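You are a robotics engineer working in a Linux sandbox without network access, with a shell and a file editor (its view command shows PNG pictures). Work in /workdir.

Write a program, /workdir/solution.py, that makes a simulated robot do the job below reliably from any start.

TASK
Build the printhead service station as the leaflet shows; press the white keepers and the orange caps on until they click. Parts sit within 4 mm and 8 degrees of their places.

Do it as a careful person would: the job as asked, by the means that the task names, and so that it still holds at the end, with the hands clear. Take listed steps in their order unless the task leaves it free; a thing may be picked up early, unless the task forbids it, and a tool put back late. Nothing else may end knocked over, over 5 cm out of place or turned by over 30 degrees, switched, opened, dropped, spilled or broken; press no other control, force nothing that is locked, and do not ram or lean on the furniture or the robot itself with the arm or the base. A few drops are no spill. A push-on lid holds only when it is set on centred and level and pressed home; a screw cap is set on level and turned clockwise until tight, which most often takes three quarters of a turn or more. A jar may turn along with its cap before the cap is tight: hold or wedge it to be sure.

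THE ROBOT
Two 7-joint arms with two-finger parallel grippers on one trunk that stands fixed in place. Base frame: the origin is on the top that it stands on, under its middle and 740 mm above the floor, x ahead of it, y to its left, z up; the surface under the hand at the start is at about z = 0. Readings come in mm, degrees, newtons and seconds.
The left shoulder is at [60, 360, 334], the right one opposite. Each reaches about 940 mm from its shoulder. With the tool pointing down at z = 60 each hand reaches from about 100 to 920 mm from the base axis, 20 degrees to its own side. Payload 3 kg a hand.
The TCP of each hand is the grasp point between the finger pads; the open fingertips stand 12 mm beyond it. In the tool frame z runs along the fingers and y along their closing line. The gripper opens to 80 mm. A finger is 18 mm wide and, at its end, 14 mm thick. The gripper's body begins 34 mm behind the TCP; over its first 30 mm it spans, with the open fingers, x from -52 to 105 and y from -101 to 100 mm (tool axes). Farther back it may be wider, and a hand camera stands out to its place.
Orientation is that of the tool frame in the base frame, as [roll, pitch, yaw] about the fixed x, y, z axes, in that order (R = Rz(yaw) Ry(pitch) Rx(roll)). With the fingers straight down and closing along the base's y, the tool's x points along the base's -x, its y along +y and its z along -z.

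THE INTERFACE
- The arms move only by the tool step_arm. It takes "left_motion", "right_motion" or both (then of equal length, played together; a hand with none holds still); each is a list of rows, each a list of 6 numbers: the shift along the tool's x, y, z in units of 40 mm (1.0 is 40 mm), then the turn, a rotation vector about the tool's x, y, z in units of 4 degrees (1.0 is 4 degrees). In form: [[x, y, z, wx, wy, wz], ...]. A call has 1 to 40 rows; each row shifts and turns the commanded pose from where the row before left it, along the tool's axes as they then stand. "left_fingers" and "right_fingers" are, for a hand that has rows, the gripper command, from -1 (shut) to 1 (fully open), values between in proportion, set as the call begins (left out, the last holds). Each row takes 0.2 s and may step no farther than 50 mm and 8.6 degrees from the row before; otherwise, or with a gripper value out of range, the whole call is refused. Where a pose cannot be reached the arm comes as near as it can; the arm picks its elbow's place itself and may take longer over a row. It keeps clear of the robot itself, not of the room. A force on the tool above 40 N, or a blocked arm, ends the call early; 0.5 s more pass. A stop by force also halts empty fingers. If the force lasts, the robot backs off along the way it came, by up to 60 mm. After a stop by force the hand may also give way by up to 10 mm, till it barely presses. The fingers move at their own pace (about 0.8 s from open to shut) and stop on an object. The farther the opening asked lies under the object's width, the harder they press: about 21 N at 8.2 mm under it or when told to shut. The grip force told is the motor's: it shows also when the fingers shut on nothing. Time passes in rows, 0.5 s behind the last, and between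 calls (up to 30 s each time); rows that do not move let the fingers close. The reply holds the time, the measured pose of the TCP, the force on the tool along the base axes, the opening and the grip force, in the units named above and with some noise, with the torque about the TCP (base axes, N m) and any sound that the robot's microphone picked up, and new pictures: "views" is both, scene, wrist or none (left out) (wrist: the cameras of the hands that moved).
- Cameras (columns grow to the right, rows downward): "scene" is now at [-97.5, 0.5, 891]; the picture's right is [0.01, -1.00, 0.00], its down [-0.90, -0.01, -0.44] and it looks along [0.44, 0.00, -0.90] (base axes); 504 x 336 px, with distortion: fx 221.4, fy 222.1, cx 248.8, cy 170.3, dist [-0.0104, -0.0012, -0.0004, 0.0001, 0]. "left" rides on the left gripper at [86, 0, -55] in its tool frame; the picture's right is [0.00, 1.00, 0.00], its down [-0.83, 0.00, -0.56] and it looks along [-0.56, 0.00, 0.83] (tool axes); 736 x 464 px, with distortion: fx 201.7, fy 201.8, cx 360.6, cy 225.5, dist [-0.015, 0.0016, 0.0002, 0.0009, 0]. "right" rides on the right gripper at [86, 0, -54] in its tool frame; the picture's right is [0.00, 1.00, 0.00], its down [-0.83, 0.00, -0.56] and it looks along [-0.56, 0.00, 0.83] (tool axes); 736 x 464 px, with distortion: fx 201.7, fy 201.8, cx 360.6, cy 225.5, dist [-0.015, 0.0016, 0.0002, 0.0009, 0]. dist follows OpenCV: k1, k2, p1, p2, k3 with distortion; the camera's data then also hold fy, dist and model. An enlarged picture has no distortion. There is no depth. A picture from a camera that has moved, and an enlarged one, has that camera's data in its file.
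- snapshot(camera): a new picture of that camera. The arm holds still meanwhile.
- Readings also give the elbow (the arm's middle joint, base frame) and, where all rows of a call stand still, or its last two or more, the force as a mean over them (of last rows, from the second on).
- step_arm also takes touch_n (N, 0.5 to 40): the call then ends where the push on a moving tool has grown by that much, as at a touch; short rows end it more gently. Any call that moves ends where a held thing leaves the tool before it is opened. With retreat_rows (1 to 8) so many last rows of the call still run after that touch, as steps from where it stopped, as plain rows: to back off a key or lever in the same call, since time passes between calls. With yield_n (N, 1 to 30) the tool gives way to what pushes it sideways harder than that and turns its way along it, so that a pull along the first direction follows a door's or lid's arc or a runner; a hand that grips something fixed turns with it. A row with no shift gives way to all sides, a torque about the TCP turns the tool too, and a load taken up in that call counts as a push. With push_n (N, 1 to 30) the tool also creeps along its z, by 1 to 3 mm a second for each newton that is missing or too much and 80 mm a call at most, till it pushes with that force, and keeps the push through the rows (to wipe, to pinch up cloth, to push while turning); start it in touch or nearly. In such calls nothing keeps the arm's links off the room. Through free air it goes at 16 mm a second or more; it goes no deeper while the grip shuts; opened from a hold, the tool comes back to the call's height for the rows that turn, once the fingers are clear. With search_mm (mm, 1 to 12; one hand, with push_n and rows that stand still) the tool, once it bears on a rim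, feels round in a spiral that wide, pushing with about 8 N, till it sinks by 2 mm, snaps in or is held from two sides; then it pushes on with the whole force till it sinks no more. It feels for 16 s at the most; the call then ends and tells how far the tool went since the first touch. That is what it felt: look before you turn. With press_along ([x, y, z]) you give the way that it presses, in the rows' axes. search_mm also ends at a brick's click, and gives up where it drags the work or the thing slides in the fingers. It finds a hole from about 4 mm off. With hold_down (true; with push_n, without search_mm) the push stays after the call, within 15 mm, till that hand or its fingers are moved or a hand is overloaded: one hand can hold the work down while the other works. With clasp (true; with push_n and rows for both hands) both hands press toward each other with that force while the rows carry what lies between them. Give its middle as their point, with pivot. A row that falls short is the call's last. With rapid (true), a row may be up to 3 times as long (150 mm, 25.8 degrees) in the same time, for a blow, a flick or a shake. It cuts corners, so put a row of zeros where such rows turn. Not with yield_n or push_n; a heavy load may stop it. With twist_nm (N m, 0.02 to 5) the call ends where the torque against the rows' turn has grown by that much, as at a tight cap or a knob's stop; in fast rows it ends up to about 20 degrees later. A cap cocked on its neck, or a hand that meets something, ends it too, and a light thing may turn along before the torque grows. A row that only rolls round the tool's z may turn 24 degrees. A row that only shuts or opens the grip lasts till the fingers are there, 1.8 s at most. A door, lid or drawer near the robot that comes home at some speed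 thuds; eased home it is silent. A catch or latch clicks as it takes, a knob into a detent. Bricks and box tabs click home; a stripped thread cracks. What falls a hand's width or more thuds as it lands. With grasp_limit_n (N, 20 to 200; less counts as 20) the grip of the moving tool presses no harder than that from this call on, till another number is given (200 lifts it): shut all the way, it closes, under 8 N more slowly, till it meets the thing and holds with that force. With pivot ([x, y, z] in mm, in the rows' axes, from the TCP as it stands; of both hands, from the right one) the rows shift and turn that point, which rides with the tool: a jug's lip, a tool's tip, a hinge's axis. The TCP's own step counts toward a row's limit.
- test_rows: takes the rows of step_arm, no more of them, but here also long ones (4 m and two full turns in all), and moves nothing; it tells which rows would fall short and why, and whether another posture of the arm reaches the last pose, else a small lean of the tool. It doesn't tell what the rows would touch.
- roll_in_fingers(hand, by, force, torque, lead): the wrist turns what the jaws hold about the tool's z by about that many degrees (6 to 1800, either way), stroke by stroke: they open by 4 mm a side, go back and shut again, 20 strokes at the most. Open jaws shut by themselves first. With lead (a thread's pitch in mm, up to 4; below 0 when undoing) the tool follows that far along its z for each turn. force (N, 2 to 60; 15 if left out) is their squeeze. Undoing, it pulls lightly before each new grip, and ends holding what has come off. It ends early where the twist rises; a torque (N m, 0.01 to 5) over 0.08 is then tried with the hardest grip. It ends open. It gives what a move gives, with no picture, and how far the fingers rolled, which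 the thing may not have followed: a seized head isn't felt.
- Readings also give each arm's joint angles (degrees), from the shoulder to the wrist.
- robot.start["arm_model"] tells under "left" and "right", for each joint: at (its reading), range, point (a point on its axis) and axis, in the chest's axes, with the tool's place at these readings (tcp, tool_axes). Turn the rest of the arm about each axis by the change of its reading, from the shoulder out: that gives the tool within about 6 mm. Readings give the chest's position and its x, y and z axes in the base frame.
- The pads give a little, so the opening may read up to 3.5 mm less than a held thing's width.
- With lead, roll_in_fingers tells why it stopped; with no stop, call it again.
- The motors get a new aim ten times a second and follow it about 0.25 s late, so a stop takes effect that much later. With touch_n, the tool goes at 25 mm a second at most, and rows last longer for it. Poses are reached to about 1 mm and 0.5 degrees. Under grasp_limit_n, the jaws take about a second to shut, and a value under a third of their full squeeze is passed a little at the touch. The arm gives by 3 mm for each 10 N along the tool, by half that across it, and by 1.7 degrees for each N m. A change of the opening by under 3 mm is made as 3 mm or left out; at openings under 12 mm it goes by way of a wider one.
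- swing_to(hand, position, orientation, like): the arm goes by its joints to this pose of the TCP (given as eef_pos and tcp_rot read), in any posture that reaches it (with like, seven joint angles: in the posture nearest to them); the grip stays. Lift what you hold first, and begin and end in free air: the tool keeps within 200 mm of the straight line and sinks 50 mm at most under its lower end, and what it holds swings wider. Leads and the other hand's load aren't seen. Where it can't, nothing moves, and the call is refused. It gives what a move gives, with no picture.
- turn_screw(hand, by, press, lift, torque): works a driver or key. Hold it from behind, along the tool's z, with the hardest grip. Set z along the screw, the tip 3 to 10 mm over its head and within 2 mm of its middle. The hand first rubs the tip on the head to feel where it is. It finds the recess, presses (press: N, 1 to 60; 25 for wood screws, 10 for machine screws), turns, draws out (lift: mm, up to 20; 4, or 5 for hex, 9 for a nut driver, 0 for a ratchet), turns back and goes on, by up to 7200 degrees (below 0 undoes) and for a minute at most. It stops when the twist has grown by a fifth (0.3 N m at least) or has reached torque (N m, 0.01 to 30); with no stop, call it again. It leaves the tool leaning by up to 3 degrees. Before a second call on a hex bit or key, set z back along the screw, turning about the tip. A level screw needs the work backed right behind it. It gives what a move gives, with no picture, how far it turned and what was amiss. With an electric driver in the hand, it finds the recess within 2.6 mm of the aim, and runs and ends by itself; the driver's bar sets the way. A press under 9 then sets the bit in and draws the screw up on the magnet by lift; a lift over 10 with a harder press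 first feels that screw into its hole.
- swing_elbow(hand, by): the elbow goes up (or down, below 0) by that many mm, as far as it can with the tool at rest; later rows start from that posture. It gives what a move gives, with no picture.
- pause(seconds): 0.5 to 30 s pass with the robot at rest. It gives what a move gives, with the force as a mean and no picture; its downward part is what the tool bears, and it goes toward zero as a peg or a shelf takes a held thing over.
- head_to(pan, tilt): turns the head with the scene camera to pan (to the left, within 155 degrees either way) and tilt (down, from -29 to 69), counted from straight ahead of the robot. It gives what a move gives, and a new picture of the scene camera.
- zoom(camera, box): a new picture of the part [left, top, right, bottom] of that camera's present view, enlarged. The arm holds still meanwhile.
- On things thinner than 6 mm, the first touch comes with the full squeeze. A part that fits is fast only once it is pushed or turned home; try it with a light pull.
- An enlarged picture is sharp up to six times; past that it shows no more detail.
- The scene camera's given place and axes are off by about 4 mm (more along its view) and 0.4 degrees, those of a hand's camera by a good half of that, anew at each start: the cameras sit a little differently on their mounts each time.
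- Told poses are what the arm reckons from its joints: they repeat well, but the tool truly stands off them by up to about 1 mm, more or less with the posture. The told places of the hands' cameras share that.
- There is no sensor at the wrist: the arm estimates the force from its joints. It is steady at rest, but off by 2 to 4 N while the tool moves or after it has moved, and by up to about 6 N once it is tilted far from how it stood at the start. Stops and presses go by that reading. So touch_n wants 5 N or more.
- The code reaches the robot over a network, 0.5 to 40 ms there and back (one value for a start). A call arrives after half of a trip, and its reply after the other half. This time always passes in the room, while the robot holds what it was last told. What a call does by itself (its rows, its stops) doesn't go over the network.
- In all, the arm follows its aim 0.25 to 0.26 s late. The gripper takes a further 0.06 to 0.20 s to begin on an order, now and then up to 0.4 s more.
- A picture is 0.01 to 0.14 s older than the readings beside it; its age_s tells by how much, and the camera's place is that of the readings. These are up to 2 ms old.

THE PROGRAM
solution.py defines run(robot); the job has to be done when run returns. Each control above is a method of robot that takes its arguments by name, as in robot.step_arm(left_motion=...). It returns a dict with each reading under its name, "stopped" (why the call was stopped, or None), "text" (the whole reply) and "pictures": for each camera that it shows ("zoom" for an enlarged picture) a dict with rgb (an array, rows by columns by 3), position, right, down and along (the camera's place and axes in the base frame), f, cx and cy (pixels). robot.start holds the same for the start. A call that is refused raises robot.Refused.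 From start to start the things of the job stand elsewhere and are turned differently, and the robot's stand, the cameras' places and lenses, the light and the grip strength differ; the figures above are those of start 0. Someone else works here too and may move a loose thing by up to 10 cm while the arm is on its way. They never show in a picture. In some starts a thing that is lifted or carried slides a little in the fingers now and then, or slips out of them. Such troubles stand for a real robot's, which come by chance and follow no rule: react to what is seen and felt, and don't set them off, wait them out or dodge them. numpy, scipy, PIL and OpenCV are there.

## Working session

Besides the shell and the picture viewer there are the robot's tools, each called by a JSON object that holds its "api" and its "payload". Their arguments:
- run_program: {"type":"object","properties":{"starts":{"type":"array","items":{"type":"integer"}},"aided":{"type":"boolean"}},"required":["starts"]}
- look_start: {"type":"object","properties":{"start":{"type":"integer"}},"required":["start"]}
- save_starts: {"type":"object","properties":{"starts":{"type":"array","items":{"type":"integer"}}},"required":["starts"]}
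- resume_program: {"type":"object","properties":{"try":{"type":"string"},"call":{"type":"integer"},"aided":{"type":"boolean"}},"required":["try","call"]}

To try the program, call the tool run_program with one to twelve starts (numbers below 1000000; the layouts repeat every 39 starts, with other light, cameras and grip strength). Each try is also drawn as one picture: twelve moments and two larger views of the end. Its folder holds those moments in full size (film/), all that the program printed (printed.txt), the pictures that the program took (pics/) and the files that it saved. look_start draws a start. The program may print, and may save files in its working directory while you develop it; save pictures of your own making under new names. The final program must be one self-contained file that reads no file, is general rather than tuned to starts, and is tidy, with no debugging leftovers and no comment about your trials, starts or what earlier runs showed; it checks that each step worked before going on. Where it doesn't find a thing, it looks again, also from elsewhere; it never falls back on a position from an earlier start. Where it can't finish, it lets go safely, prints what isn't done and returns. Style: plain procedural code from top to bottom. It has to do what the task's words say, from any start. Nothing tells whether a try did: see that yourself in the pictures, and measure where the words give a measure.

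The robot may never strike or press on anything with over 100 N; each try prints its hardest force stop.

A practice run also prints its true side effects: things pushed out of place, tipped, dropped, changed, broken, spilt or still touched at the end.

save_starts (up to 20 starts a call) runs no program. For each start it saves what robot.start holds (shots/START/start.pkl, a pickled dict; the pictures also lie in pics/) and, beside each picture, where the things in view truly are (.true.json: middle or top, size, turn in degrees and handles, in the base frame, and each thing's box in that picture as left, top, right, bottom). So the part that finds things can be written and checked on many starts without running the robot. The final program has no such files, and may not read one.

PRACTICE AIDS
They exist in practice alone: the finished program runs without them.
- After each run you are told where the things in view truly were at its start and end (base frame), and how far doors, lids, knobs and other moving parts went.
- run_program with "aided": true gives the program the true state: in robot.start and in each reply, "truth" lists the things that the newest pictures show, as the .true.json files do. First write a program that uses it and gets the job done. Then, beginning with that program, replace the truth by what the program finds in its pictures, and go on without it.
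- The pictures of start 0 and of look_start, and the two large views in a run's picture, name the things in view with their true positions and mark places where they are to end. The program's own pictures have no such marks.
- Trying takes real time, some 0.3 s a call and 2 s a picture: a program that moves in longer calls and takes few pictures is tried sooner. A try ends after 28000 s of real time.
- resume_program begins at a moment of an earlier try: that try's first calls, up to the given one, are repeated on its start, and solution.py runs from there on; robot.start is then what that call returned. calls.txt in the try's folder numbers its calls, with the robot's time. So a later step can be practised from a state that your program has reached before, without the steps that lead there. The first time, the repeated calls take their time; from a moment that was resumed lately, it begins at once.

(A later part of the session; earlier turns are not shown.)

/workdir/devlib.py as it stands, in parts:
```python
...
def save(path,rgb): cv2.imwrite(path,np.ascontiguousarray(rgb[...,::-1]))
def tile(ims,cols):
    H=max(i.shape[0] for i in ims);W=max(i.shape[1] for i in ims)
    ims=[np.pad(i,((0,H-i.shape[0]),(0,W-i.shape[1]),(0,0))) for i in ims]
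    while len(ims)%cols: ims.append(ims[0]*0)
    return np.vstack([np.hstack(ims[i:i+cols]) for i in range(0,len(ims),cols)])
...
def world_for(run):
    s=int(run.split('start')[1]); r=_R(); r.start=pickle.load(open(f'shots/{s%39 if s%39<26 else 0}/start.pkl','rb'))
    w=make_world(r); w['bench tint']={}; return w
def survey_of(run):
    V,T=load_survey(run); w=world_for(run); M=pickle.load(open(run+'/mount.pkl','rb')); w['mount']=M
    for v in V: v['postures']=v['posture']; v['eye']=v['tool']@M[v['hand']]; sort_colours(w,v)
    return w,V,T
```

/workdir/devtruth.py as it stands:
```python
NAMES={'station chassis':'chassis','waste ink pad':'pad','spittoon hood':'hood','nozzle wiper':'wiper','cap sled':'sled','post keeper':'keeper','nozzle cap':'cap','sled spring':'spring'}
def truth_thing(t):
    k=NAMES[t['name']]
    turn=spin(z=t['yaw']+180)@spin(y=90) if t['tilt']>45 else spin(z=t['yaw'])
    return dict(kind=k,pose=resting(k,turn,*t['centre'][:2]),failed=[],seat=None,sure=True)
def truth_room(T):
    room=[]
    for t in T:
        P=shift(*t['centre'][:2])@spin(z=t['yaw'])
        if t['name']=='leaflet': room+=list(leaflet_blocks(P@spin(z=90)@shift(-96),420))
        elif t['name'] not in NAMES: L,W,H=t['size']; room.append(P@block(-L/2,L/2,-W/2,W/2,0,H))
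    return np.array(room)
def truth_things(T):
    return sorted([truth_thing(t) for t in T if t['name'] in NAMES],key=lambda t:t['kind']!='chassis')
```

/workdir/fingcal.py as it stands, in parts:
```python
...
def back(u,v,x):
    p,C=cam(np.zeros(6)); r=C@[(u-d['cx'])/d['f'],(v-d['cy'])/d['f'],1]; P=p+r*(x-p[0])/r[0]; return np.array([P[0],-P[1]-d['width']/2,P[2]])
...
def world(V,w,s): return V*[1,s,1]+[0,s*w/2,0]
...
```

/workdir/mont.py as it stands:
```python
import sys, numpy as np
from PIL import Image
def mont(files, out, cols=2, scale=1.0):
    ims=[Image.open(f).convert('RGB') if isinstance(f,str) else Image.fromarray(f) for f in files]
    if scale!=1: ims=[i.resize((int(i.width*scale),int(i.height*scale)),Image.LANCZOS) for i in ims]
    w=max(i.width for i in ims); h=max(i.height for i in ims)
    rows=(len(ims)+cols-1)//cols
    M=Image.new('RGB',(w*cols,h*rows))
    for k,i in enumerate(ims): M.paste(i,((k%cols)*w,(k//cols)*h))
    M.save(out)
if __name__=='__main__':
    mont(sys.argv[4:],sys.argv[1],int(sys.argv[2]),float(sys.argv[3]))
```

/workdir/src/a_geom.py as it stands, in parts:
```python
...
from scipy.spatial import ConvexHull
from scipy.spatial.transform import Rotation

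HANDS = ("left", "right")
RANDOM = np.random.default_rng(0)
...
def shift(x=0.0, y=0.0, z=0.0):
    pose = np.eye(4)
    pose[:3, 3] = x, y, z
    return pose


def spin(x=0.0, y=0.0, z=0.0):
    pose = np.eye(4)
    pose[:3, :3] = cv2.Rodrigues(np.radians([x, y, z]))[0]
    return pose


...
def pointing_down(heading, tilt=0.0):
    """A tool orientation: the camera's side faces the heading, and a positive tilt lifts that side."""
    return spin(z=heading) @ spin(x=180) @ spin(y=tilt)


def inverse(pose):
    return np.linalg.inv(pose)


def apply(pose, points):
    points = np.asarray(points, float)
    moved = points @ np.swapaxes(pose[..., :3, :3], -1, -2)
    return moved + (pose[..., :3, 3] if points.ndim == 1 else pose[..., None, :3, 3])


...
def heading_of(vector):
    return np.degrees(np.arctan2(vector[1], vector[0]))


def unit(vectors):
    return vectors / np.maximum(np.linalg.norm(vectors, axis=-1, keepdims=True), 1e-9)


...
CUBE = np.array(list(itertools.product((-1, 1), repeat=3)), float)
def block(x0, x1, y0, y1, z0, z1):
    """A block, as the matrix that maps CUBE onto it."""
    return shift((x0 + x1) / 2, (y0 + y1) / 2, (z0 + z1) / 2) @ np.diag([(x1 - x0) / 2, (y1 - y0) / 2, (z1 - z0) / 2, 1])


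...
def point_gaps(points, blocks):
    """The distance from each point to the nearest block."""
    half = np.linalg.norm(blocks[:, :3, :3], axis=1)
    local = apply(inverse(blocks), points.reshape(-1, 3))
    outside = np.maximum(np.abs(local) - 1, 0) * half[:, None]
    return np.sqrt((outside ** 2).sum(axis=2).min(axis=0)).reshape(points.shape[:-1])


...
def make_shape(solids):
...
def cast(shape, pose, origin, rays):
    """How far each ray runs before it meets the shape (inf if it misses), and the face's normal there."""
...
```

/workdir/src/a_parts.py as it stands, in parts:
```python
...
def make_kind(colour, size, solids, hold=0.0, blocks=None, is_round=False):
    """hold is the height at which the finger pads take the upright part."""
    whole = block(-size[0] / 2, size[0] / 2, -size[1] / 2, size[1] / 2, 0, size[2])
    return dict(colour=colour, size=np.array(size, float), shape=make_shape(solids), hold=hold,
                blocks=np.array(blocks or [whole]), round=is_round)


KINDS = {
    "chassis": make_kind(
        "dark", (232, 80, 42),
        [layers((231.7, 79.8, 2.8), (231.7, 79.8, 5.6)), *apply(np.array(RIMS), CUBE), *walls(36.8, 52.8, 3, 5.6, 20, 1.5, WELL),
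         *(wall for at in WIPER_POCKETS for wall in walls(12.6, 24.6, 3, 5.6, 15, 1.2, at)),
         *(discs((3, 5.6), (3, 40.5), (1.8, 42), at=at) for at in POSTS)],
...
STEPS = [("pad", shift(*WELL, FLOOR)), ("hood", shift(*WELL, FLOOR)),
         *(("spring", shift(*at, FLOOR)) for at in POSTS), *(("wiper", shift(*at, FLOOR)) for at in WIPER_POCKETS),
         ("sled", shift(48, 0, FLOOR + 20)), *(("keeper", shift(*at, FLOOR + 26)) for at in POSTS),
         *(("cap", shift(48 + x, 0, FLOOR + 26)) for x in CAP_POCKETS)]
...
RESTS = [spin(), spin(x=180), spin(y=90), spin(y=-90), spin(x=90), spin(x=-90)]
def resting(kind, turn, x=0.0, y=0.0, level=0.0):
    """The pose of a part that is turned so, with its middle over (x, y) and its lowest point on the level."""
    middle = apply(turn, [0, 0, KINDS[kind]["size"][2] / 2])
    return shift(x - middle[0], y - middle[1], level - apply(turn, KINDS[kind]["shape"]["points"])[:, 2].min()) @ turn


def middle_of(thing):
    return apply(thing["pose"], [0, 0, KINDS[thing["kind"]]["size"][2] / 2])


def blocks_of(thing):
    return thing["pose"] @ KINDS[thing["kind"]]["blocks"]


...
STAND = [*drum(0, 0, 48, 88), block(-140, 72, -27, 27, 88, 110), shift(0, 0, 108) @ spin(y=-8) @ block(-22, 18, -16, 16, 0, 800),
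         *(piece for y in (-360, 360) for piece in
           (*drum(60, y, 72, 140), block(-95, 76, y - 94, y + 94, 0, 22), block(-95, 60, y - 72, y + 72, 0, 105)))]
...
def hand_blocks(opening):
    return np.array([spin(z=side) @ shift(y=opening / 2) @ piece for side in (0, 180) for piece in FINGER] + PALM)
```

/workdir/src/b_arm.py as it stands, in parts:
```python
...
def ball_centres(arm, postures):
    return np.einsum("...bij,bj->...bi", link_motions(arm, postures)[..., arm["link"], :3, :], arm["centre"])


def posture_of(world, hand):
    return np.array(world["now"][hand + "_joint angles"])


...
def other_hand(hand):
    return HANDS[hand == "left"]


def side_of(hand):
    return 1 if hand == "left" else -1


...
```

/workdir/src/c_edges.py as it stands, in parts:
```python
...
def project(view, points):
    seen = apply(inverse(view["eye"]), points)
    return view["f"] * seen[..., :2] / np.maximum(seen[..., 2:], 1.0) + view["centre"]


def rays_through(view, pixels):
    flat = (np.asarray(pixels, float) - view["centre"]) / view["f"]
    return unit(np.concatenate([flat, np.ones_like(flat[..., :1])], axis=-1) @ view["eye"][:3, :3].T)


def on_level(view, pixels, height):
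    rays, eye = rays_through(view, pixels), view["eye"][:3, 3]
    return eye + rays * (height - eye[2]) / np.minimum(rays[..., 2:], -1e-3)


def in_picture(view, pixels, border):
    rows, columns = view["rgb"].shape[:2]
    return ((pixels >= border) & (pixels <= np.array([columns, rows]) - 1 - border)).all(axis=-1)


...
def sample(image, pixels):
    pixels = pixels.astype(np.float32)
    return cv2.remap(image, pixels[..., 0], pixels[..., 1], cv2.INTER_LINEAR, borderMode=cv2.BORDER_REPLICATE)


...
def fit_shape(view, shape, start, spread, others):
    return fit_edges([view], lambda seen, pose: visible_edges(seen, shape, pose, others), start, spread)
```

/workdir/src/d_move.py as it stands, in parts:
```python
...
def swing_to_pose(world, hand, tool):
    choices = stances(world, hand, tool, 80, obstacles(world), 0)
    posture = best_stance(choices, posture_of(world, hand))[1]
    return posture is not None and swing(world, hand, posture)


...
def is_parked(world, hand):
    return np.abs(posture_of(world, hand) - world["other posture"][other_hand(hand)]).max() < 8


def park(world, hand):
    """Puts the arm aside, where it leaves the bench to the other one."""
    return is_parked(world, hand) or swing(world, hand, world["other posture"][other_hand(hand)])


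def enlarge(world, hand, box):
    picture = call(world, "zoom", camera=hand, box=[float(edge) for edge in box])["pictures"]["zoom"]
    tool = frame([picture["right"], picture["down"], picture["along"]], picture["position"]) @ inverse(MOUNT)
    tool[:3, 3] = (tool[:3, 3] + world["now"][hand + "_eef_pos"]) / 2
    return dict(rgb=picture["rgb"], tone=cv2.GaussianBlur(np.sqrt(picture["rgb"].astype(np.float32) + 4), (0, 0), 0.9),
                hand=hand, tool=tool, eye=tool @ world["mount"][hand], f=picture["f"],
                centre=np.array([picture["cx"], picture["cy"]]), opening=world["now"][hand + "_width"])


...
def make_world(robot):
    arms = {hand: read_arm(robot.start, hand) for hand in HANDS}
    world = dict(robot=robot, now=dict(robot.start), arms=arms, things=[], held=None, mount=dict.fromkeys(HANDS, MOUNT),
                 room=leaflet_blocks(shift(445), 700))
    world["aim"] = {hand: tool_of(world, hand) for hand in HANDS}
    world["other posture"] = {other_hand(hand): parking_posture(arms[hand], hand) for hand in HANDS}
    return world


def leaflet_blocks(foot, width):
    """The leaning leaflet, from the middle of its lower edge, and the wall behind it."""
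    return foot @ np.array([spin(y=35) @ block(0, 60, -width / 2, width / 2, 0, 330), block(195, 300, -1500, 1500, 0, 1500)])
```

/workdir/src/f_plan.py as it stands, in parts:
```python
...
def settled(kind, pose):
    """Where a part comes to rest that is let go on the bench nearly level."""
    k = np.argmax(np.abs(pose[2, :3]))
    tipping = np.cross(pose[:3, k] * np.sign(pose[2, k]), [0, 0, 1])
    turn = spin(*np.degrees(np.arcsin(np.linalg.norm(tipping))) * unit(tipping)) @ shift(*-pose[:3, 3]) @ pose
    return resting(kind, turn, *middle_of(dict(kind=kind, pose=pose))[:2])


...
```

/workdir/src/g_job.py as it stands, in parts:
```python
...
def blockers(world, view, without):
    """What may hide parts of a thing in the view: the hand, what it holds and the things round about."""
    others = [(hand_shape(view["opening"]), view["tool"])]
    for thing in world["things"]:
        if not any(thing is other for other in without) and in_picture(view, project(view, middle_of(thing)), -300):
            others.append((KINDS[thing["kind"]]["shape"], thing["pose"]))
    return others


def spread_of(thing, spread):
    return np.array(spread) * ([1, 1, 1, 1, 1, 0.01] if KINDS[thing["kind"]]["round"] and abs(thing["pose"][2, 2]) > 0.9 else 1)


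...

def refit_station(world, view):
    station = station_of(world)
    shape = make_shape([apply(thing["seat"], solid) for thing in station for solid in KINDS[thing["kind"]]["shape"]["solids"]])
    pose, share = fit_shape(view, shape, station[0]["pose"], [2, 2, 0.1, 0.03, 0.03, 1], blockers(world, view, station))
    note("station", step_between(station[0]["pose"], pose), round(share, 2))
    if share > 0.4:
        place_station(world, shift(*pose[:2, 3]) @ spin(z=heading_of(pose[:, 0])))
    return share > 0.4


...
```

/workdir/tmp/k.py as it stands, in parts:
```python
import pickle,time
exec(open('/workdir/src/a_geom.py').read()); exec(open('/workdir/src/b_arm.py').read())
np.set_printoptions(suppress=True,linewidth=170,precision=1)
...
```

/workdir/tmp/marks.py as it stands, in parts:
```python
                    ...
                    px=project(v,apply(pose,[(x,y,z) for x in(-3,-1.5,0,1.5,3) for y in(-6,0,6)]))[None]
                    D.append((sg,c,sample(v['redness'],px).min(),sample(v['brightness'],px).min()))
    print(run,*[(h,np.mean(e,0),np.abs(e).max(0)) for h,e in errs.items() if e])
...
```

```bash
cd /workdir; cat > src/e_find.py <<'EOF'


# ---------------------------------------------------------------- telling things from the bench by colour

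TINTS = np.float32([[1, -0.5, 1 / 3], [-1, -0.5, 1 / 3], [0, 1, 1 / 3]])
BENCH = [(x, y, 0) for x in (130, 440) for y in (-430, 560)]


def disc(radius):
    return cv2.getStructuringElement(cv2.MORPH_ELLIPSE, (2 * round(radius) + 1,) * 2)


def widened(mask, radius):
    return cv2.dilate(mask.astype(np.uint8), disc(radius)) > 0


def patched(mask, per_mm):
    """The mask with narrow gaps closed and small holes filled."""
    closed = cv2.morphologyEx(mask.astype(np.uint8), cv2.MORPH_CLOSE, disc(1.2 * per_mm))
    _, holes, stats, _ = cv2.connectedComponentsWithStats(1 - closed, connectivity=4)
    return (closed > 0) | (stats[:, cv2.CC_STAT_AREA] < 600 * per_mm ** 2)[holes]


def outline(view, solids):
    """The pixels that the convex solids cover."""
    mask = np.zeros(view["rgb"].shape[:2], np.uint8)
    for corners in solids:
        hull = cv2.convexHull(np.rint(8 * np.clip(project(view, corners), -4000, 4000)).astype(np.int32))
        cv2.fillConvexPoly(mask, hull, 1, shift=3)
    return mask > 0


def robot_outline(world, view):
    solids = [*apply(np.array(STAND), CUBE), *apply(view["tool"] @ hand_blocks(view["opening"])[:7], CUBE)]
    directions = unit(np.array([way for way in itertools.product((-1, 0, 1), repeat=3) if any(way)], float))
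    for hand, arm in world["arms"].items():
        centres = ball_centres(arm, view["postures"][hand])
        ahead = apply(inverse(view["eye"]), centres)[:, 2] > arm["radius"] + 60
        solids += [centre + (radius + 8) * directions for centre, radius in zip(centres[ahead], arm["radius"][ahead])]
    return widened(outline(view, solids), 3)


def sort_colours(world, view):
    """Adds to the view which pixels show the bench and which show each of the things' colours."""
    tints = np.log(cv2.GaussianBlur(view["rgb"].astype(np.float32), (0, 0), 1.0) + 10) @ TINTS
    seen, known, per_mm = ~robot_outline(world, view), world["bench tint"], view["f"] / view["eye"][2, 3]
    if view["hand"] not in known:
        known[view["hand"]] = np.median(tints[seen & outline(view, [BENCH])], axis=0)
    bench = known[view["hand"]]
    alike = seen & (np.linalg.norm((tints - bench)[..., :2], axis=2) < 0.1)
    if alike.mean() > 0.03:
        bench = np.median(tints[alike], axis=0)
    redness, blueness, brightness = np.moveaxis(tints - bench, 2, 0)
    weight, lit = (cv2.blur(np.float32(image), (round(60 * per_mm),) * 2) for image in (alike, alike * brightness))
    brightness = brightness - lit / (weight + 0.01)
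    colours = dict(orange=redness > 0.28, blue=blueness > 0.7, green=(redness < -0.3) & (blueness < 0.45))
    coloured = colours["orange"] | colours["blue"] | colours["green"]
    neutral = (blueness > 0.11) & ~coloured
    colours["grey"] = neutral & ~widened(coloured, 2)
    colours["pale"] = colours["grey"] & (brightness > -0.1)
    colours["any"] = coloured | neutral
    view.update(seen=seen, per_mm=per_mm, neutral=neutral, redness=redness, brightness=brightness,
                colours={colour: patched(mask, per_mm) for colour, mask in colours.items()})
    return view


# ---------------------------------------------------------------- recognising things by their outlines

PATCH = 96


def station_of(world):
    return [thing for thing in world["things"] if thing["seat"] is not None]


def loose_of(world, kind):
    return [thing for thing in world["things"] if thing["seat"] is None and thing["kind"] == kind]


def place_station(world, pose):
    for thing in station_of(world):
        thing["pose"] = pose @ thing["seat"]


def join_station(world):
    """Makes the kind of thing that the chassis and the parts in it are together."""
    pieces = [(KINDS[thing["kind"]], thing["seat"]) for thing in station_of(world)] or [(KINDS["chassis"], shift())]
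    solids = [apply(seat, solid) for kind, seat in pieces for solid in kind["shape"]["solids"]]
    KINDS["station"] = make_kind("any", KINDS["chassis"]["size"], solids, blocks=[seat @ piece for kind, seat in pieces for piece in kind["blocks"]])


def hull_of(kind, pose):
    return apply(pose, KINDS[kind]["shape"]["points"])[None] if KINDS[kind]["round"] else apply(pose @ KINDS[kind]["blocks"], CUBE)


def evidence(world, view, kind):
    """The pixels that speak for a loose thing of the kind, and those that speak against it."""
    colour = KINDS[kind]["colour"]
    mask = view["colours"][colour] & view["seen"]
    against = view["seen"] & ~(view["colours"][colour] | view["neutral"])
    if kind != "station":
        alike = [thing for thing in station_of(world) if colour in (KINDS[thing["kind"]]["colour"], "grey")]
        mask &= ~widened(outline(view, [solid for thing in alike for solid in hull_of(thing["kind"], thing["pose"])]), 2.5 * view["per_mm"])
    return mask, against


def match_outlines(view, blob, against, kind, level):
    """For each way that the kind can rest: how well its outline covers the blob and spares what is against it, and the pose."""
    centre, size = np.argwhere(blob).mean(axis=0)[::-1], KINDS[kind]["size"]
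    spot = on_level(view, centre, level + size.min() / 2)
    scale = PATCH / 2.2 * apply(inverse(view["eye"]), spot)[2] / view["f"] / np.linalg.norm(size)
    weights = cv2.GaussianBlur(blob - 1.0 * against, (0, 0), max(0.3 / scale, 0.3)).astype(np.float32)
    weights = cv2.warpAffine(weights, np.c_[scale * np.eye(2), PATCH / 2 - scale * centre], (PATCH, PATCH))
    patch = dict(rgb=weights, eye=view["eye"], f=view["f"] * scale, centre=(view["centre"] - centre) * scale + PATCH / 2)
    matches = []
    for rest in [spin(), spin(z=180)] if kind == "station" else RESTS[:4 if KINDS[kind]["round"] else 6]:
        best = -np.inf, None
        for heading in [0] if KINDS[kind]["round"] and abs(rest[2, 2]) > 0.9 else np.arange(0, 180, 7.5):
            pose = resting(kind, spin(z=heading) @ rest, *spot[:2], level)
            shown = outline(patch, hull_of(kind, pose))
            left, top, width, height = cv2.boundingRect(shown.astype(np.uint8))
            gains = cv2.matchTemplate(weights, np.float32(shown[top:top + height, left:left + width]), cv2.TM_CCORR)
            _, gain, _, corner = cv2.minMaxLoc(gains)
            score = gain / max(blob.sum() * scale ** 2, 0.6 * shown.sum())
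            if score > best[0]:
                middle = middle_of(dict(kind=kind, pose=pose))
                best = score, shift(*on_level(patch, project(patch, middle) + corner - [left, top], middle[2]) - middle) @ pose
        matches.append(best)
    return sorted(matches, key=lambda match: -match[0])


def sightings(world, view, kind):
    """Blobs in the view that may be things of the kind, each with the poses that match it."""
    mask, against = evidence(world, view, kind)
    count, blobs, stats, centres = cv2.connectedComponentsWithStats(mask.astype(np.uint8))
    size, eye, found = np.sort(KINDS[kind]["size"]), view["eye"][:3, 3], []
    for k in range(1, count):
        spot, ray = on_level(view, centres[k], 8), rays_through(view, centres[k])
        area = stats[k, cv2.CC_STAT_AREA] * (np.linalg.norm(spot - eye) / view["f"]) ** 2 * (ray @ view["eye"][:3, 2]) ** 3
        if not 0.3 * size[0] * size[1] < area < 2.2 * size[1] * size[2] or point_gaps(spot, world["room"]) < 5:
            continue
        blob, level = blobs == k, 0.0
        if station_of(world) and kind != "station":
            depth = cast(KINDS["station"]["shape"], world["things"][0]["pose"], eye, ray[None])[0][0]
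            level = eye[2] + depth * ray[2] if np.isfinite(depth) else 0.0
        rim = widened(blob, 7) & ~widened(blob, 3) & view["seen"]
        if level > 0 or (rim & view["colours"]["any"]).sum() < 0.6 * rim.sum():
            matches = match_outlines(view, blob, against, kind, level)
            if matches[0][0] > 0.4:
                found.append(dict(kind=kind, pose=matches[0][1], score=matches[0][0], view=view, level=level,
                                  poses=[pose for score, pose in matches if score > matches[0][0] - 0.2]))
    return found


def agreement(view, kind, pose, mask, against):
    """How far the view's colours bear such a thing out (1 at best), with the share of the thing that shows."""
    hull = hull_of(kind, pose)
    inside = outline(view, hull)
    shown = inside & view["seen"]
    if shown.sum() < 20:
        return 0.0, 0.0
    spilt = mask & widened(inside, 5 * view["per_mm"]) & ~inside
    score = (shown.sum() - 0.3 * (shown & ~mask).sum() - 1.2 * (shown & against).sum() - spilt.sum()) / shown.sum()
    if KINDS[kind]["colour"] in ("pale", "grey"):
        paleness = np.clip((np.percentile(view["brightness"][shown], 70) - 0.33) / 0.3, -1, 1)
        score += 0.5 * min(paleness if KINDS[kind]["colour"] == "pale" else -paleness, 0.3)
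    return score, (shown.sum() / inside.sum() * in_picture(view, project(view, hull), 0).mean()) ** 3


def hollow_end(view, kind, pose):
    """1 where the view shows that the part's hollow end lies as the pose has it, -1 where it is the other way round, else 0."""
    for height, side in ((KINDS[kind]["size"][2], 1), (0, -1)) if kind == "cap" else ():
        way = view["eye"][:3, 3] - apply(pose, [0, 0, height])
        pixels = project(view, apply(pose, [(x, y, height) for x in np.arange(-4, 4.1, 0.5) for y in (-6, 0, 6)]))
        if (side * pose[:3, 2] @ unit(way) - 0.32) * view["f"] / np.linalg.norm(way) > 0.45 and in_picture(view, pixels, 2).all():
            return side if np.percentile(sample(view["redness"], pixels[None]), 4) < 0.2 else -side
    return 0


def hand_shape(opening):
    return make_shape(apply(hand_blocks(opening)[:7], CUBE))


def blockers(world, view, without):
    """What may hide parts of a thing in the view: the hand, what it holds and the things round about."""
    others = [(hand_shape(view["opening"]), view["tool"])]
    for thing in world["things"]:
        if not any(thing is other for other in without) and in_picture(view, project(view, middle_of(thing)), -300):
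            others.append((KINDS[thing["kind"]]["shape"], thing["pose"]))
    return others


def same_rest(kind, first, second, mm):
    """Whether two poses of a part are nearly the same, but for turns that leave it looking alike."""
    apart = np.linalg.norm(middle_of(dict(kind=kind, pose=first)) - middle_of(dict(kind=kind, pose=second)))
    along = first[:3, 0] @ second[:3, 0]
    return apart < mm and first[:3, 2] @ second[:3, 2] > 0.96 and (KINDS[kind]["round"] or (along if kind == "station" else abs(along)) > 0.96)


def recognise(world, views, kind, known):
    """The things of the kind that the views show, the likeliest first; poses like the known ones are preferred."""
    proofs, found = [evidence(world, view, kind) for view in views], []
    for sighting in sorted((seen for view in views for seen in sightings(world, view, kind)), key=lambda seen: -seen["score"]):
        if any(np.linalg.norm(middle_of(sighting) - middle_of(thing)) < 0.5 * KINDS[kind]["size"].max() for thing in found):
            continue
        view, options = sighting["view"], []
        others = blockers(world, view, station_of(world) if kind == "station" else [t for t in world["things"] if t["seat"] is None])
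        for start in sighting["poses"]:
            spread = [3, 3, 0.1, 0.03, 0.03, 0.03 if KINDS[kind]["round"] and abs(start[2, 2]) > 0.9 else 5]
            pose, share = fit_shape(view, KINDS[kind]["shape"], start, spread, others)
            scores, weights = np.transpose([agreement(other, kind, pose, *proof) for other, proof in zip(views, proofs)])
            marks = np.sign(sum(hollow_end(other, kind, pose) for other in views))
            score = scores @ weights / (weights.sum() + 0.15) + 0.6 * share + 0.2 * marks
            liking = 0.06 * (pose[2, 2] > 0.9) + 0.12 * any(same_rest(kind, pose, old, 8) for old in known)
            options.append(dict(kind=kind, pose=pose, seat=None, failed=[], score=score + liking, sure=marks > 0, share=share))
        found.append(max(options, key=lambda thing: thing["score"]))
        found[-1]["options"] = options
    return sorted(found, key=lambda thing: -thing["score"])
EOF
cat > tmp/det2.py <<'EOF'
exec(open('/workdir/devlib.py').read())
for run in sorted(glob.glob('runs/012_*')) if len(sys.argv)<2 else sys.argv[1:]:
    t0=time.time(); w,V,T=survey_of(run); truth=truth_things(T); w['room']=truth_room(T); join_station(w)
    out=[]
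    for kind in ['station','pad','hood','spring','wiper','sled','keeper','cap']:
        S=recognise(w,V,kind,[])
        tt=[t for t in truth if t['kind']==(kind if kind!='station' else 'chassis')]
        if kind=='station': w['things']=[dict(tt[0],seat=shift())]
        used=set(); o=kind+':'
        for t in tt:
            m=[s for s in S if np.linalg.norm((middle_of(s)-middle_of(t))[:2])<15]; used|={id(s) for s in m}
            if m:
                b=m[0]; ok=lambda p: same_rest(kind,p,t['pose'],20) or (kind=='cap' and same_rest(kind,p@shift(z=18)@spin(x=180),t['pose'],20))
                alt=max([x['score'] for x in b['options'] if not ok(x['pose'])],default=0)
                o+=' %.2f/%.2f/%.0fmm%s'%(b['score'],alt,np.linalg.norm((middle_of(b)-middle_of(t))[:2]),'' if ok(b['pose']) else '-WRONG')
            else: o+=' MISS'
        for s in S:
            if id(s) not in used and s['score']>0.6: o+=' FP%.2f@%d,%d'%(s['score'],*middle_of(s)[:2])
        out.append(o)
    print(run[9:],'%.0fs'%(time.time()-t0),' | '.join(out))
EOF
python3 tmp/det2.py
```

```text
start0 26s station: 1.47/1.22/1mm FP0.76@368,-724 | pad: 1.50/1.44/1mm FP1.09@101,149 | hood: 1.44/1.33/0mm | spring: 1.47/1.41/1mm 1.37/1.28/1mm FP0.70@426,-155 FP0.68@404,-32 | wiper: 1.09/0.97/0mm 1.10/0.95/1mm | sled: 1.37/1.27/1mm | keeper: 1.45/1.43/1mm 1.45/1.44/1mm | cap: 1.33/0.68/0mm 1.36/1.13/1mm 1.33/1.32/1mm 1.35/1.29/1mm
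start1 27s station: 1.45/1.19/2mm FP0.75@416,773 | pad: 1.50/1.44/1mm FP0.66@303,503 | hood: 1.51/1.25/1mm | spring: 1.33/1.27/1mm 1.20/1.15/1mm FP0.73@529,-487 FP0.71@349,-21 FP0.65@337,-312 | wiper: 1.21/1.01/1mm 1.06/0.68/1mm | sled: 1.40/1.38/1mm | keeper: 1.26/1.17/1mm 1.48/1.44/1mm FP0.71@431,196 | cap: 1.36/1.18/1mm 1.27/1.24/2mm 1.31/1.11/1mm 1.27/1.27/1mm-WRONG
start10 30s station: 1.41/1.17/2mm FP0.95@195,679 | pad: 1.48/1.42/3mm FP0.75@372,212 | hood: 1.53/1.39/2mm | spring: 1.32/1.26/2mm 1.48/1.43/2mm FP0.61@446,25 | wiper: 1.20/0.97/2mm 1.22/0.91/2mm | sled: 1.40/1.39/1mm | keeper: 1.25/1.21/1mm 1.29/1.26/2mm FP0.72@396,346 | cap: 1.20/1.00/2mm 1.29/1.09/1mm 1.33/1.27/1mm 1.27/1.27/2mm-WRONG
start16 33s station: 1.45/1.20/1mm FP0.92@193,683 | pad: 1.49/1.42/2mm FP0.90@207,388 | hood: 1.60/1.42/1mm | spring: 1.37/1.31/0mm 1.38/1.30/1mm FP0.70@331,-255 | wiper: 1.08/1.04/2mm 1.14/0.97/1mm | sled: 1.43/1.33/1mm | keeper: 1.20/1.20/1mm-WRONG 1.44/1.40/1mm FP0.67@261,304 | cap: 1.32/1.22/1mm 1.29/1.28/2mm 1.34/1.21/1mm 1.31/1.28/1mm
start18 30s station: 1.42/1.07/1mm FP0.88@197,727 FP0.87@360,721 | pad: 1.43/1.37/3mm FP0.80@252,403 | hood: 1.58/1.47/2mm | spring: 1.08/1.03/4mm 1.07/1.01/2mm | wiper: 1.24/0.91/3mm 1.06/1.03/3mm | sled: 1.41/1.35/0mm | keeper: 1.23/1.23/4mm 1.09/1.08/1mm FP0.67@170,4 FP0.63@168,30 | cap: 1.22/1.22/1mm-WRONG 1.22/1.11/2mm 1.36/1.22/1mm 1.31/1.18/2mm
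start21 32s station: 1.41/1.12/1mm FP0.94@192,685 FP0.85@170,-640 | pad: 1.40/1.35/1mm FP0.78@361,344 | hood: 1.52/1.37/0mm | spring: 1.32/1.23/2mm 1.36/1.30/2mm FP0.63@231,-29 | wiper: 1.11/0.90/1mm 1.22/0.93/1mm | sled: 1.39/1.33/0mm | keeper: 1.41/1.39/2mm 1.22/1.20/1mm | cap: 1.30/1.12/1mm 1.37/1.23/1mm 1.35/1.20/1mm 1.34/1.15/2mm
start23 25s station: 1.38/1.17/2mm FP0.77@391,-723 FP0.64@198,-724 | pad: 1.41/1.35/0mm FP1.37@114,-16 | hood: 1.50/1.31/1mm | spring: 1.35/1.29/1mm 1.41/1.34/2mm | wiper: 1.11/0.88/2mm MISS | sled: 1.42/1.37/1mm | keeper: 1.47/1.47/2mm-WRONG 1.32/1.32/1mm-WRONG | cap: 1.36/1.36/3mm-WRONG 1.33/1.14/1mm 1.31/1.26/1mm 1.29/1.01/2mm
start25 27s station: 1.29/0.93/5mm FP0.89@387,732 FP0.84@196,723 FP0.63@-21,-164 | pad: 1.32/1.27/2mm FP0.73@-16,-86 | hood: 1.53/1.45/2mm | spring: 1.22/1.16/1mm 1.31/1.25/2mm FP0.66@452,-12 FP0.61@362,-151 | wiper: 0.94/0.81/3mm 1.02/0.73/1mm | sled: 1.31/1.29/4mm | keeper: 0.98/0.98/3mm-WRONG 1.17/1.16/3mm | cap: 1.27/1.27/0mm-WRONG 1.24/1.24/2mm-WRONG 1.28/1.28/2mm-WRONG 1.13/1.13/2mm-WRONG
start3 29s station: 1.41/1.13/1mm FP0.90@191,683 FP0.87@104,-637 | pad: 1.44/1.39/1mm FP0.74@300,249 | hood: 1.55/1.41/1mm | spring: 1.26/1.21/2mm 1.27/1.20/2mm FP0.71@231,55 | wiper: 1.00/0.89/1mm 1.13/0.87/0mm | sled: 1.40/1.34/1mm | keeper: 1.30/1.30/1mm-WRONG 1.23/1.23/1mm-WRONG FP0.63@453,162 | cap: 1.33/1.31/1mm 1.29/1.12/1mm 1.35/1.24/1mm 1.27/1.19/1mm
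start4 27s station: 1.41/1.15/1mm FP0.89@388,735 FP0.85@201,730 | pad: 1.54/1.49/1mm FP0.71@267,415 | hood: 1.57/1.46/1mm | spring: 1.31/1.26/1mm 1.37/1.31/1mm FP0.85@222,-111 FP0.72@451,-107 | wiper: 1.18/0.90/0mm 1.16/0.96/1mm | sled: 1.46/1.35/0mm | keeper: 1.38/1.33/1mm 1.35/1.34/0mm FP0.61@455,55 | cap: 1.35/1.19/1mm 1.34/1.05/0mm 1.34/1.09/1mm 1.34/1.25/1mm
start7 33s station: 1.33/1.09/5mm FP0.95@437,523 | pad: 1.35/1.30/1mm FP0.77@487,-755 FP0.60@385,-25 | hood: 1.52/1.43/1mm | spring: 1.17/1.11/2mm 1.23/1.18/3mm FP0.60@329,-94 | wiper: 1.09/0.88/3mm 0.99/0.86/2mm FP0.73@308,498 | sled: 1.43/1.38/1mm | keeper: 1.19/1.19/1mm-WRONG 1.35/1.35/1mm FP0.71@180,87 | cap: 1.28/1.26/2mm 1.33/1.28/2mm 1.30/1.30/1mm-WRONG 1.30/1.07/3mm
start9 20s station: 1.39/1.17/2mm FP0.87@372,-678 FP0.86@200,-673 | pad: 1.52/1.46/2mm FP1.12@100,79 | hood: 1.40/1.28/1mm | spring: 1.27/1.21/1mm 1.33/1.24/1mm | wiper: 1.25/1.05/1mm 1.28/1.02/2mm | sled: 1.41/1.33/1mm | keeper: 1.44/1.44/1mm-WRONG 1.44/1.42/2mm | cap: 1.32/1.18/1mm 1.31/1.18/1mm 1.35/1.20/1mm 1.35/1.15/2mm
```

```bash
cd /workdir; python3 - <<'EOF'
s=open('src/e_find.py').read()
s=s.replace('''    if kind != "station":
        alike = [thing for thing in station_of(world) if colour in (KINDS[thing["kind"]]["colour"], "grey")]
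        mask &= ~widened(outline(view, [solid for thing in alike for solid in hull_of(thing["kind"], thing["pose"])]), 2.5 * view["per_mm"])
    return mask, against
''','''    for thing in station_of(world) if kind != "station" else ():
        own = KINDS[thing["kind"]]["colour"]
        if own == colour or {own, colour} <= {"pale", "grey", "black"}:
            covered = widened(outline(view, hull_of(thing["kind"], thing["pose"])), 2.5 * view["per_mm"])
            mask = mask & ~(covered & ~view["colours"]["pale"] if own == "black" else covered)
    return mask, against
''')
s=s.replace('''        if not 0.3 * size[0] * size[1] < area < 2.2 * size[1] * size[2] or point_gaps(spot, world["room"]) < 5:
            continue''','''        on_bench = world["bench"][0] < spot[1] < world["bench"][1] and spot[0] > -60 and point_gaps(spot, world["room"]) > 5
        if not on_bench or not 0.3 * size[0] * size[1] < area < 2.2 * size[1] * size[2]:
            continue''')
s=s.replace('''liking = 0.06 * (pose[2, 2] > 0.9) +''','''liking = 0.12 * (pose[2, 2] > 0.9 and kind != "cap") +''')
s+='''

# ---------------------------------------------------------------- surveying the bench

# Rounds of viewpoints, as (x, distance to the hand's own side, heading, tilt).
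VIEWPOINTS = [[(340, 400, 180, 20), (340, 120, 180, 20)],
              [(420, 540, 180, 14), (420, 250, 180, 14), (400, -10, 180, 14)],
              [(300, 230, 90, 20), (300, 230, 270, 20)]]


def find_room(world, views):
    """Finds the bench's ends, the leaflet and whatever else of some size stands at the back."""
    xs, ys = np.arange(200, 620, 4), np.arange(-800, 800, 4)
    cells = np.stack(np.broadcast_arrays(xs[:, None], ys, 0), axis=-1)
    shown, bare, pale = np.zeros((3, len(xs), len(ys)), bool)
    for view in views:
        pixels = project(view, cells)
        seen, taken, light = (sample(np.uint8(mask), pixels) > 0 for mask in (view["seen"], view["colours"]["any"], view["colours"]["pale"]))
        seen &= in_picture(view, pixels, 1)
        shown, bare, pale = shown | seen, bare | seen & ~taken, pale | seen & light
    ends = ys[bare[xs < 440].mean(axis=0) > 0.3][[0, -1]]
    large = cv2.morphologyEx(np.uint8(~bare), cv2.MORPH_OPEN, np.ones((11, 15), np.uint8)) & shown & (xs[:, None] > 420) & (ys > ends[0]) & (ys < ends[1])
    front = large.argmax(axis=0)
    sheet = large.any(axis=0) & (pale[np.minimum(front + 2, len(xs) - 1), np.arange(len(ys))])
    sheet &= np.abs(xs[front] - np.median(xs[front[sheet]] if sheet.any() else 0)) < 25
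    runs = np.split(np.flatnonzero(sheet), np.flatnonzero(np.diff(ys[sheet]) > 50) + 1)
    sheet = max(runs, key=len)
    world["bench"] = ends + [-20, 20]
    if len(sheet) > 60:
        slope, foot = theilslopes(xs[front[sheet]] - 2, ys[sheet], method="joint")[:2]
        middle, width = ys[sheet[[0, -1]]].mean(), np.ptp(ys[sheet])
        room = list(leaflet_blocks(shift(foot + slope * middle, middle) @ spin(z=-np.degrees(slope)), width + 16))
        large[:, np.abs(ys - middle) < width / 2 + 20] = 0
        for left, top, across_it, _, area in cv2.connectedComponentsWithStats(large)[2][1:]:
            if area > 40:
                room.append(block(xs[top] - 4, xs[top] + 120, ys[left] - 10, ys[left + across_it - 1] + 10, 0, 60))
        world["room"] = np.array(room)


def take_stock(world, views):
    """Renews where the station and the loose parts are; tells whether all were found."""
    known = {kind: [thing for thing in world["things"] if thing["kind"] == kind] for kind in KINDS}
    join_station(world)
    stations = [found for found in recognise(world, views, "station", [old["pose"] for old in known["chassis"]]) if found["score"] > 1.05]
    if not stations:
        return False
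    world["things"] = station_of(world) or [dict(kind="chassis", seat=shift())]
    place_station(world, settled("station", stations[0]["pose"]))
    wanted = [kind for kind, _ in STEPS[len(world["things"]) - 1:]]
    candidates = [found for kind in dict.fromkeys(wanted) for found in recognise(world, views, kind, [old["pose"] for old in known[kind]])]
    for found in sorted(candidates, key=lambda found: -found["score"]):
        clear = all(point_gaps(middle_of(found), blocks_of(thing)) > 3 for thing in world["things"] if thing["seat"] is None)
        if found["kind"] in wanted and found["score"] > 0.85 and clear:
            found["sure"] |= any(old.get("sure") and same_rest(found["kind"], found["pose"], old["pose"], 8) for old in known[found["kind"]])
            wanted.remove(found["kind"])
            world["things"].append(found)
    return not wanted


def survey(world):
    """Looks over the whole bench, from ever more places until everything is found; tells whether it was."""
    views = []
    for viewpoints in VIEWPOINTS:
        for hand in sorted(HANDS, key=lambda hand: is_parked(world, hand)):
            for x, y, heading, tilt in viewpoints if park(world, other_hand(hand)) else ():
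                if swing_to_pose(world, hand, shift(x, y * side_of(hand), 400) @ pointing_down(heading, tilt)):
                    views += [sort_colours(world, enlarge(world, hand, [218, top, 518, top + 189])) for top in (5, 110)]
        if views and not world["things"]:
            find_room(world, views)
        if views and take_stock(world, views):
            return True
    return False
'''
open('src/e_find.py','w').write(s)
s=open('src/a_parts.py').read()
s=s.replace('"dark", (232, 80, 42)','"black", (232, 80, 42)')
open('src/a_parts.py','w').write(s)
s=open('src/a_geom.py').read()
s=s.replace('from scipy.spatial.transform import Rotation\n','from scipy.spatial.transform import Rotation\nfrom scipy.stats import theilslopes\n')
open('src/a_geom.py','w').write(s)
s=open('src/d_move.py').read()
s=s.replace('''opening=world["now"][hand + "_width"])''','''opening=world["now"][hand + "_width"],
                postures={each: posture_of(world, each) for each in HANDS})''')
s=s.replace('''                 room=leaflet_blocks(shift(445), 700))
''','''                 room=leaflet_blocks(shift(445), 700), bench=(-700, 700))
    world["bench tint"] = {}
''')
open('src/d_move.py','w').write(s)
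s=open('src/g_job.py').read()
import re
a=s.index('def hand_shape'); b=s.index('def spread_of')
s=s[:a]+s[b:]
a=s.index('def station_of'); b=s.index('def refit_station')
s=s[:a]+s[b:]
open('src/g_job.py','w').write(s)
EOF
cat > tmp/det3.py <<'EOF'
exec(open('/workdir/devlib.py').read())
def check(w,T):
    truth=truth_things(T); o=''; worst=0
    for t in truth:
        m=[s for s in w['things'] if s['kind']==t['kind'] and np.linalg.norm((middle_of(s)-middle_of(t))[:2])<15]
        if not m: o+=' MISS-'+t['kind']; continue
        p=m[0]['pose']; k=t['kind']; worst=max(worst,np.linalg.norm((middle_of(m[0])-middle_of(t))[:2]))
        if not(same_rest('station' if k=='chassis' else k,p,t['pose'],20) or (k=='cap' and same_rest(k,p@shift(z=18)@spin(x=180),t['pose'],20))): o+=' WRONG-%s(%.1f,%.1f)'%(k,p[2,2],p[2,0])
    return 'n=%d worst %.0fmm minscore %.2f'%(len(w['things']),worst,min(t.get('score',9) for t in w['things']))+o
for run in sorted(glob.glob('runs/012_*')) if len(sys.argv)<2 else sys.argv[1:]:
    t0=time.time(); w,V,T=survey_of(run); find_room(w,V); ok=take_stock(w,V)
    tr=truth_room(T); f=lambda b:apply(b,[-1,0,-1])[:2].round()
    print(run[9:],'%.0fs'%(time.time()-t0),ok,check(w,T),'| bench',w['bench'],'leaf',f(w['room'][0]),round(2*np.linalg.norm(w['room'][0][:3,1])),round(heading_of(w['room'][0][:,1])),'true',[(f(b),round(heading_of(b[:,1]))) for b in tr if 200<np.linalg.norm(b[:3,1])<220],'others',[(f(b),round(2*b[1,1])) for b in w['room'][2:]])
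EOF
python3 tmp/det3.py
```

```text
start0 29s True n=14 worst 1mm minscore 1.16 | bench [-712  560] leaf [466. -74.] 428 90 true [(array([464., -75.]), 90)] others [(array([532., 272.]), 76)]
start1 28s True n=14 worst 2mm minscore 1.11 | bench [-504  756] leaf [445.   0.] 700 90 true [(array([514., 125.]), 90)] others []
start10 28s True n=14 worst 3mm minscore 1.20 WRONG-cap(-1.0,0.0) | bench [-612  652] leaf [497. -80.] 328 87 true [(array([498., -30.]), 87)] others [(array([504., 138.]), 104)]
start16 26s True n=14 worst 2mm minscore 1.14 | bench [-612  660] leaf [458.  12.] 424 91 true [(array([457.,  11.]), 91)] others [(array([512., 514.]), 96)]
start18 28s False n=13 worst 4mm minscore 1.12 MISS-pad MISS-spring WRONG-cap(-1.0,-0.0) | bench [-560  700] leaf [445.   0.] 700 90 true [(array([514.,  75.]), 90)] others []
start21 32s True n=14 worst 3mm minscore 1.17 | bench [-604  664] leaf [451.  36.] 424 92 true [(array([450.,  29.]), 92)] others [(array([ 512., -220.]), 84), (array([520., 490.]), 160)]
start23 16s False n=13 worst 3mm minscore 1.17 MISS-wiper WRONG-cap(-1.0,-0.0) | bench [-708  564] leaf [485. -92.] 400 87 true [(array([485., -79.]), 87)] others []
start25 23s False n=11 worst 5mm minscore 1.00 MISS-spring MISS-spring MISS-sled MISS-keeper MISS-cap WRONG-cap(-1.0,-0.0) WRONG-cap(-1.0,0.0) WRONG-cap(-1.0,0.0) | bench [-552  708] leaf [445.   0.] 700 90 true [(array([514.,  75.]), 90)] others []
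start3 28s False n=12 worst 2mm minscore 1.06 MISS-spring MISS-cap | bench [-612  660] leaf [445.   0.] 700 90 true [(array([514.,  25.]), 90)] others []
start4 33s False n=12 worst 1mm minscore 1.08 MISS-pad MISS-spring MISS-keeper | bench [-560  712] leaf [445.   0.] 700 90 true [(array([512.,  64.]), 89)] others []
start7 32s False n=12 worst 5mm minscore 1.15 MISS-wiper MISS-keeper WRONG-cap(-1.0,0.0) | bench [-760  508] leaf [445.   0.] 700 90 true [(array([ 514., -125.]), 90)] others []
start9 19s True n=14 worst 2mm minscore 1.31 | bench [-660  612] leaf [506. -72.] 288 88 true [(array([508.,   4.]), 88)] others []
```

```bash
cd /workdir; cat > tmp/room.py <<'EOF'
exec(open('/workdir/devlib.py').read())
ims=[]
for run in sys.argv[1:]:
    w,V,T=survey_of(run)
    xs, ys = np.arange(200, 620, 4), np.arange(-800, 800, 4)
    cells = np.stack(np.broadcast_arrays(xs[:, None], ys, 0), axis=-1)
    shown, bare, pale = np.zeros((3, len(xs), len(ys)), bool); rgb=np.zeros(shown.shape+(3,),np.uint8)
    for view in V:
        pixels = project(view, cells)
        seen, taken, light = (sample(np.uint8(mask), pixels) > 0 for mask in (view["seen"], view["colours"]["any"], view["colours"]["pale"]))
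        seen &= in_picture(view, pixels, 1); rgb[seen]=sample(view['rgb'],pixels)[seen]
        shown, bare, pale = shown | seen, bare | seen & ~taken, pale | seen & light
    ims.append(cv2.resize(np.hstack([rgb,np.uint8(np.dstack([bare,pale,shown]))*255]),None,fx=2,fy=2,interpolation=0))
save('tmp/m.png',tile(ims,1))
EOF
python3 tmp/room.py runs/012_start{1,10,21,9}
```

```text
(no output)
```

View /workdir/tmp/m.png

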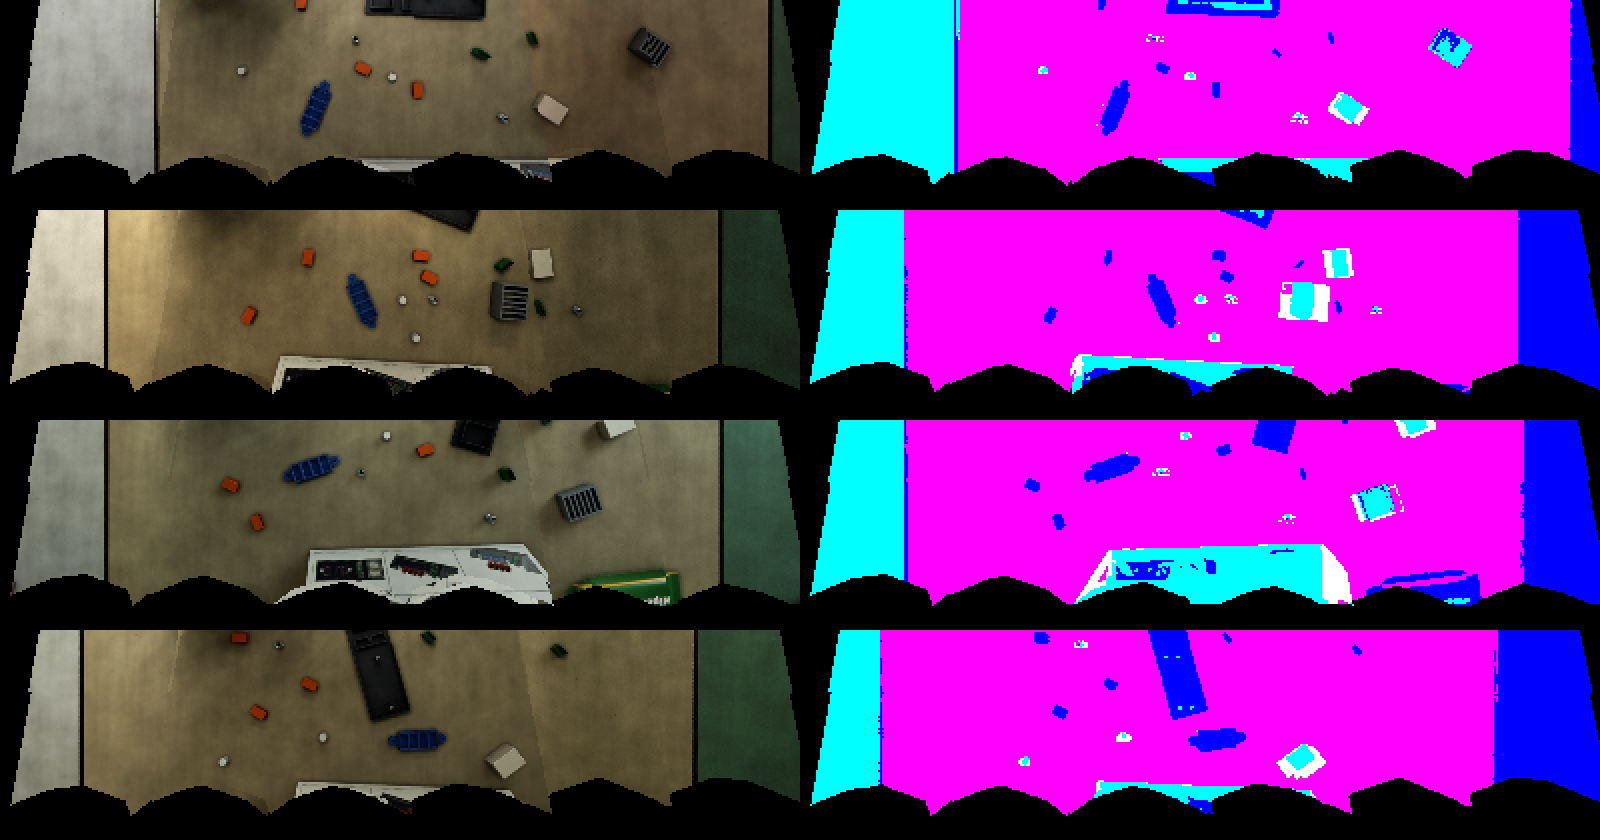

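```bash
cd /workdir; python3 - <<'EOF'
s=open('src/e_find.py').read()
s=s.replace('''        ahead = apply(inverse(view["eye"]), centres)[:, 2] > arm["radius"] + 60
''','''        ahead = (apply(inverse(view["eye"]), centres)[:, 2] > arm["radius"]) & ((arm["link"] < 5) | (hand != view["hand"]))
''')
s=s.replace('''            score = scores @ weights / (weights.sum() + 0.15) + 0.6 * share + 0.2 * marks
''','''            score = scores @ weights / (weights.sum() + 0.15) + 0.6 * share - 0.3 * (marks < 0)
''')
s=s.replace("for top in (5, 110)]","for top in (5, 120)]")
s=s.replace("VIEWPOINTS = [[(340, 400, 180, 20), (340, 120, 180, 20)],","VIEWPOINTS = [[(350, 400, 180, 19), (350, 120, 180, 19)],")
open('src/e_find.py','w').write(s)
EOF
python3 tmp/det3.py
```

```text
start0 20s True n=14 worst 1mm minscore 1.16 | bench [-712  560] leaf [466. -74.] 428 90 true [(array([464., -75.]), 90)] others [(array([520., 394.]), 144)]
start1 20s True n=14 worst 2mm minscore 1.11 | bench [-504  756] leaf [514. 126.] 428 90 true [(array([514., 125.]), 90)] others [(array([544., 538.]), 168)]
start10 24s True n=14 worst 3mm minscore 1.16 | bench [-612  652] leaf [500. -30.] 428 87 true [(array([498., -30.]), 87)] others [(array([564., 380.]), 84), (array([568., 504.]), 116)]
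start16 21s True n=14 worst 3mm minscore 1.14 | bench [-612  660] leaf [458.  14.] 428 91 true [(array([457.,  11.]), 91)] others [(array([520., 488.]), 164)]
start18 23s True n=14 worst 4mm minscore 1.12 | bench [-560  700] leaf [518.  70.] 428 90 true [(array([514.,  75.]), 90)] others [(array([560., 436.]), 100), (array([556., 562.]), 96)]
start21 25s True n=14 worst 2mm minscore 1.17 | bench [-604  664] leaf [451.  36.] 424 92 true [(array([450.,  29.]), 92)] others [(array([520., 454.]), 232)]
start23 23s True n=14 worst 2mm minscore 1.17 | bench [-708  564] leaf [486. -80.] 432 87 true [(array([485., -79.]), 87)] others [(array([568., 398.]), 120)]
start25 24s True n=14 worst 5mm minscore 0.96 MISS-spring | bench [-552  708] leaf [514.  72.] 432 90 true [(array([514.,  75.]), 90)] others [(array([556., 454.]), 120)]
start3 22s True n=14 worst 2mm minscore 1.06 | bench [-612  660] leaf [514.  26.] 428 90 true [(array([514.,  25.]), 90)] others [(array([560., 394.]), 96)]
start4 24s True n=14 worst 1mm minscore 1.22 | bench [-560  712] leaf [515.  64.] 432 89 true [(array([512.,  64.]), 89)] others [(array([556., 502.]), 216)]
start7 31s True n=14 worst 5mm minscore 1.05 | bench [-760  512] leaf [ 514. -126.] 428 90 true [(array([ 514., -125.]), 90)] others []
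start9 25s True n=14 worst 2mm minscore 1.31 | bench [-660  612] leaf [509.   2.] 428 88 true [(array([508.,   4.]), 88)] others [(array([420., 586.]), 24), (array([572., 440.]), 172)]
```

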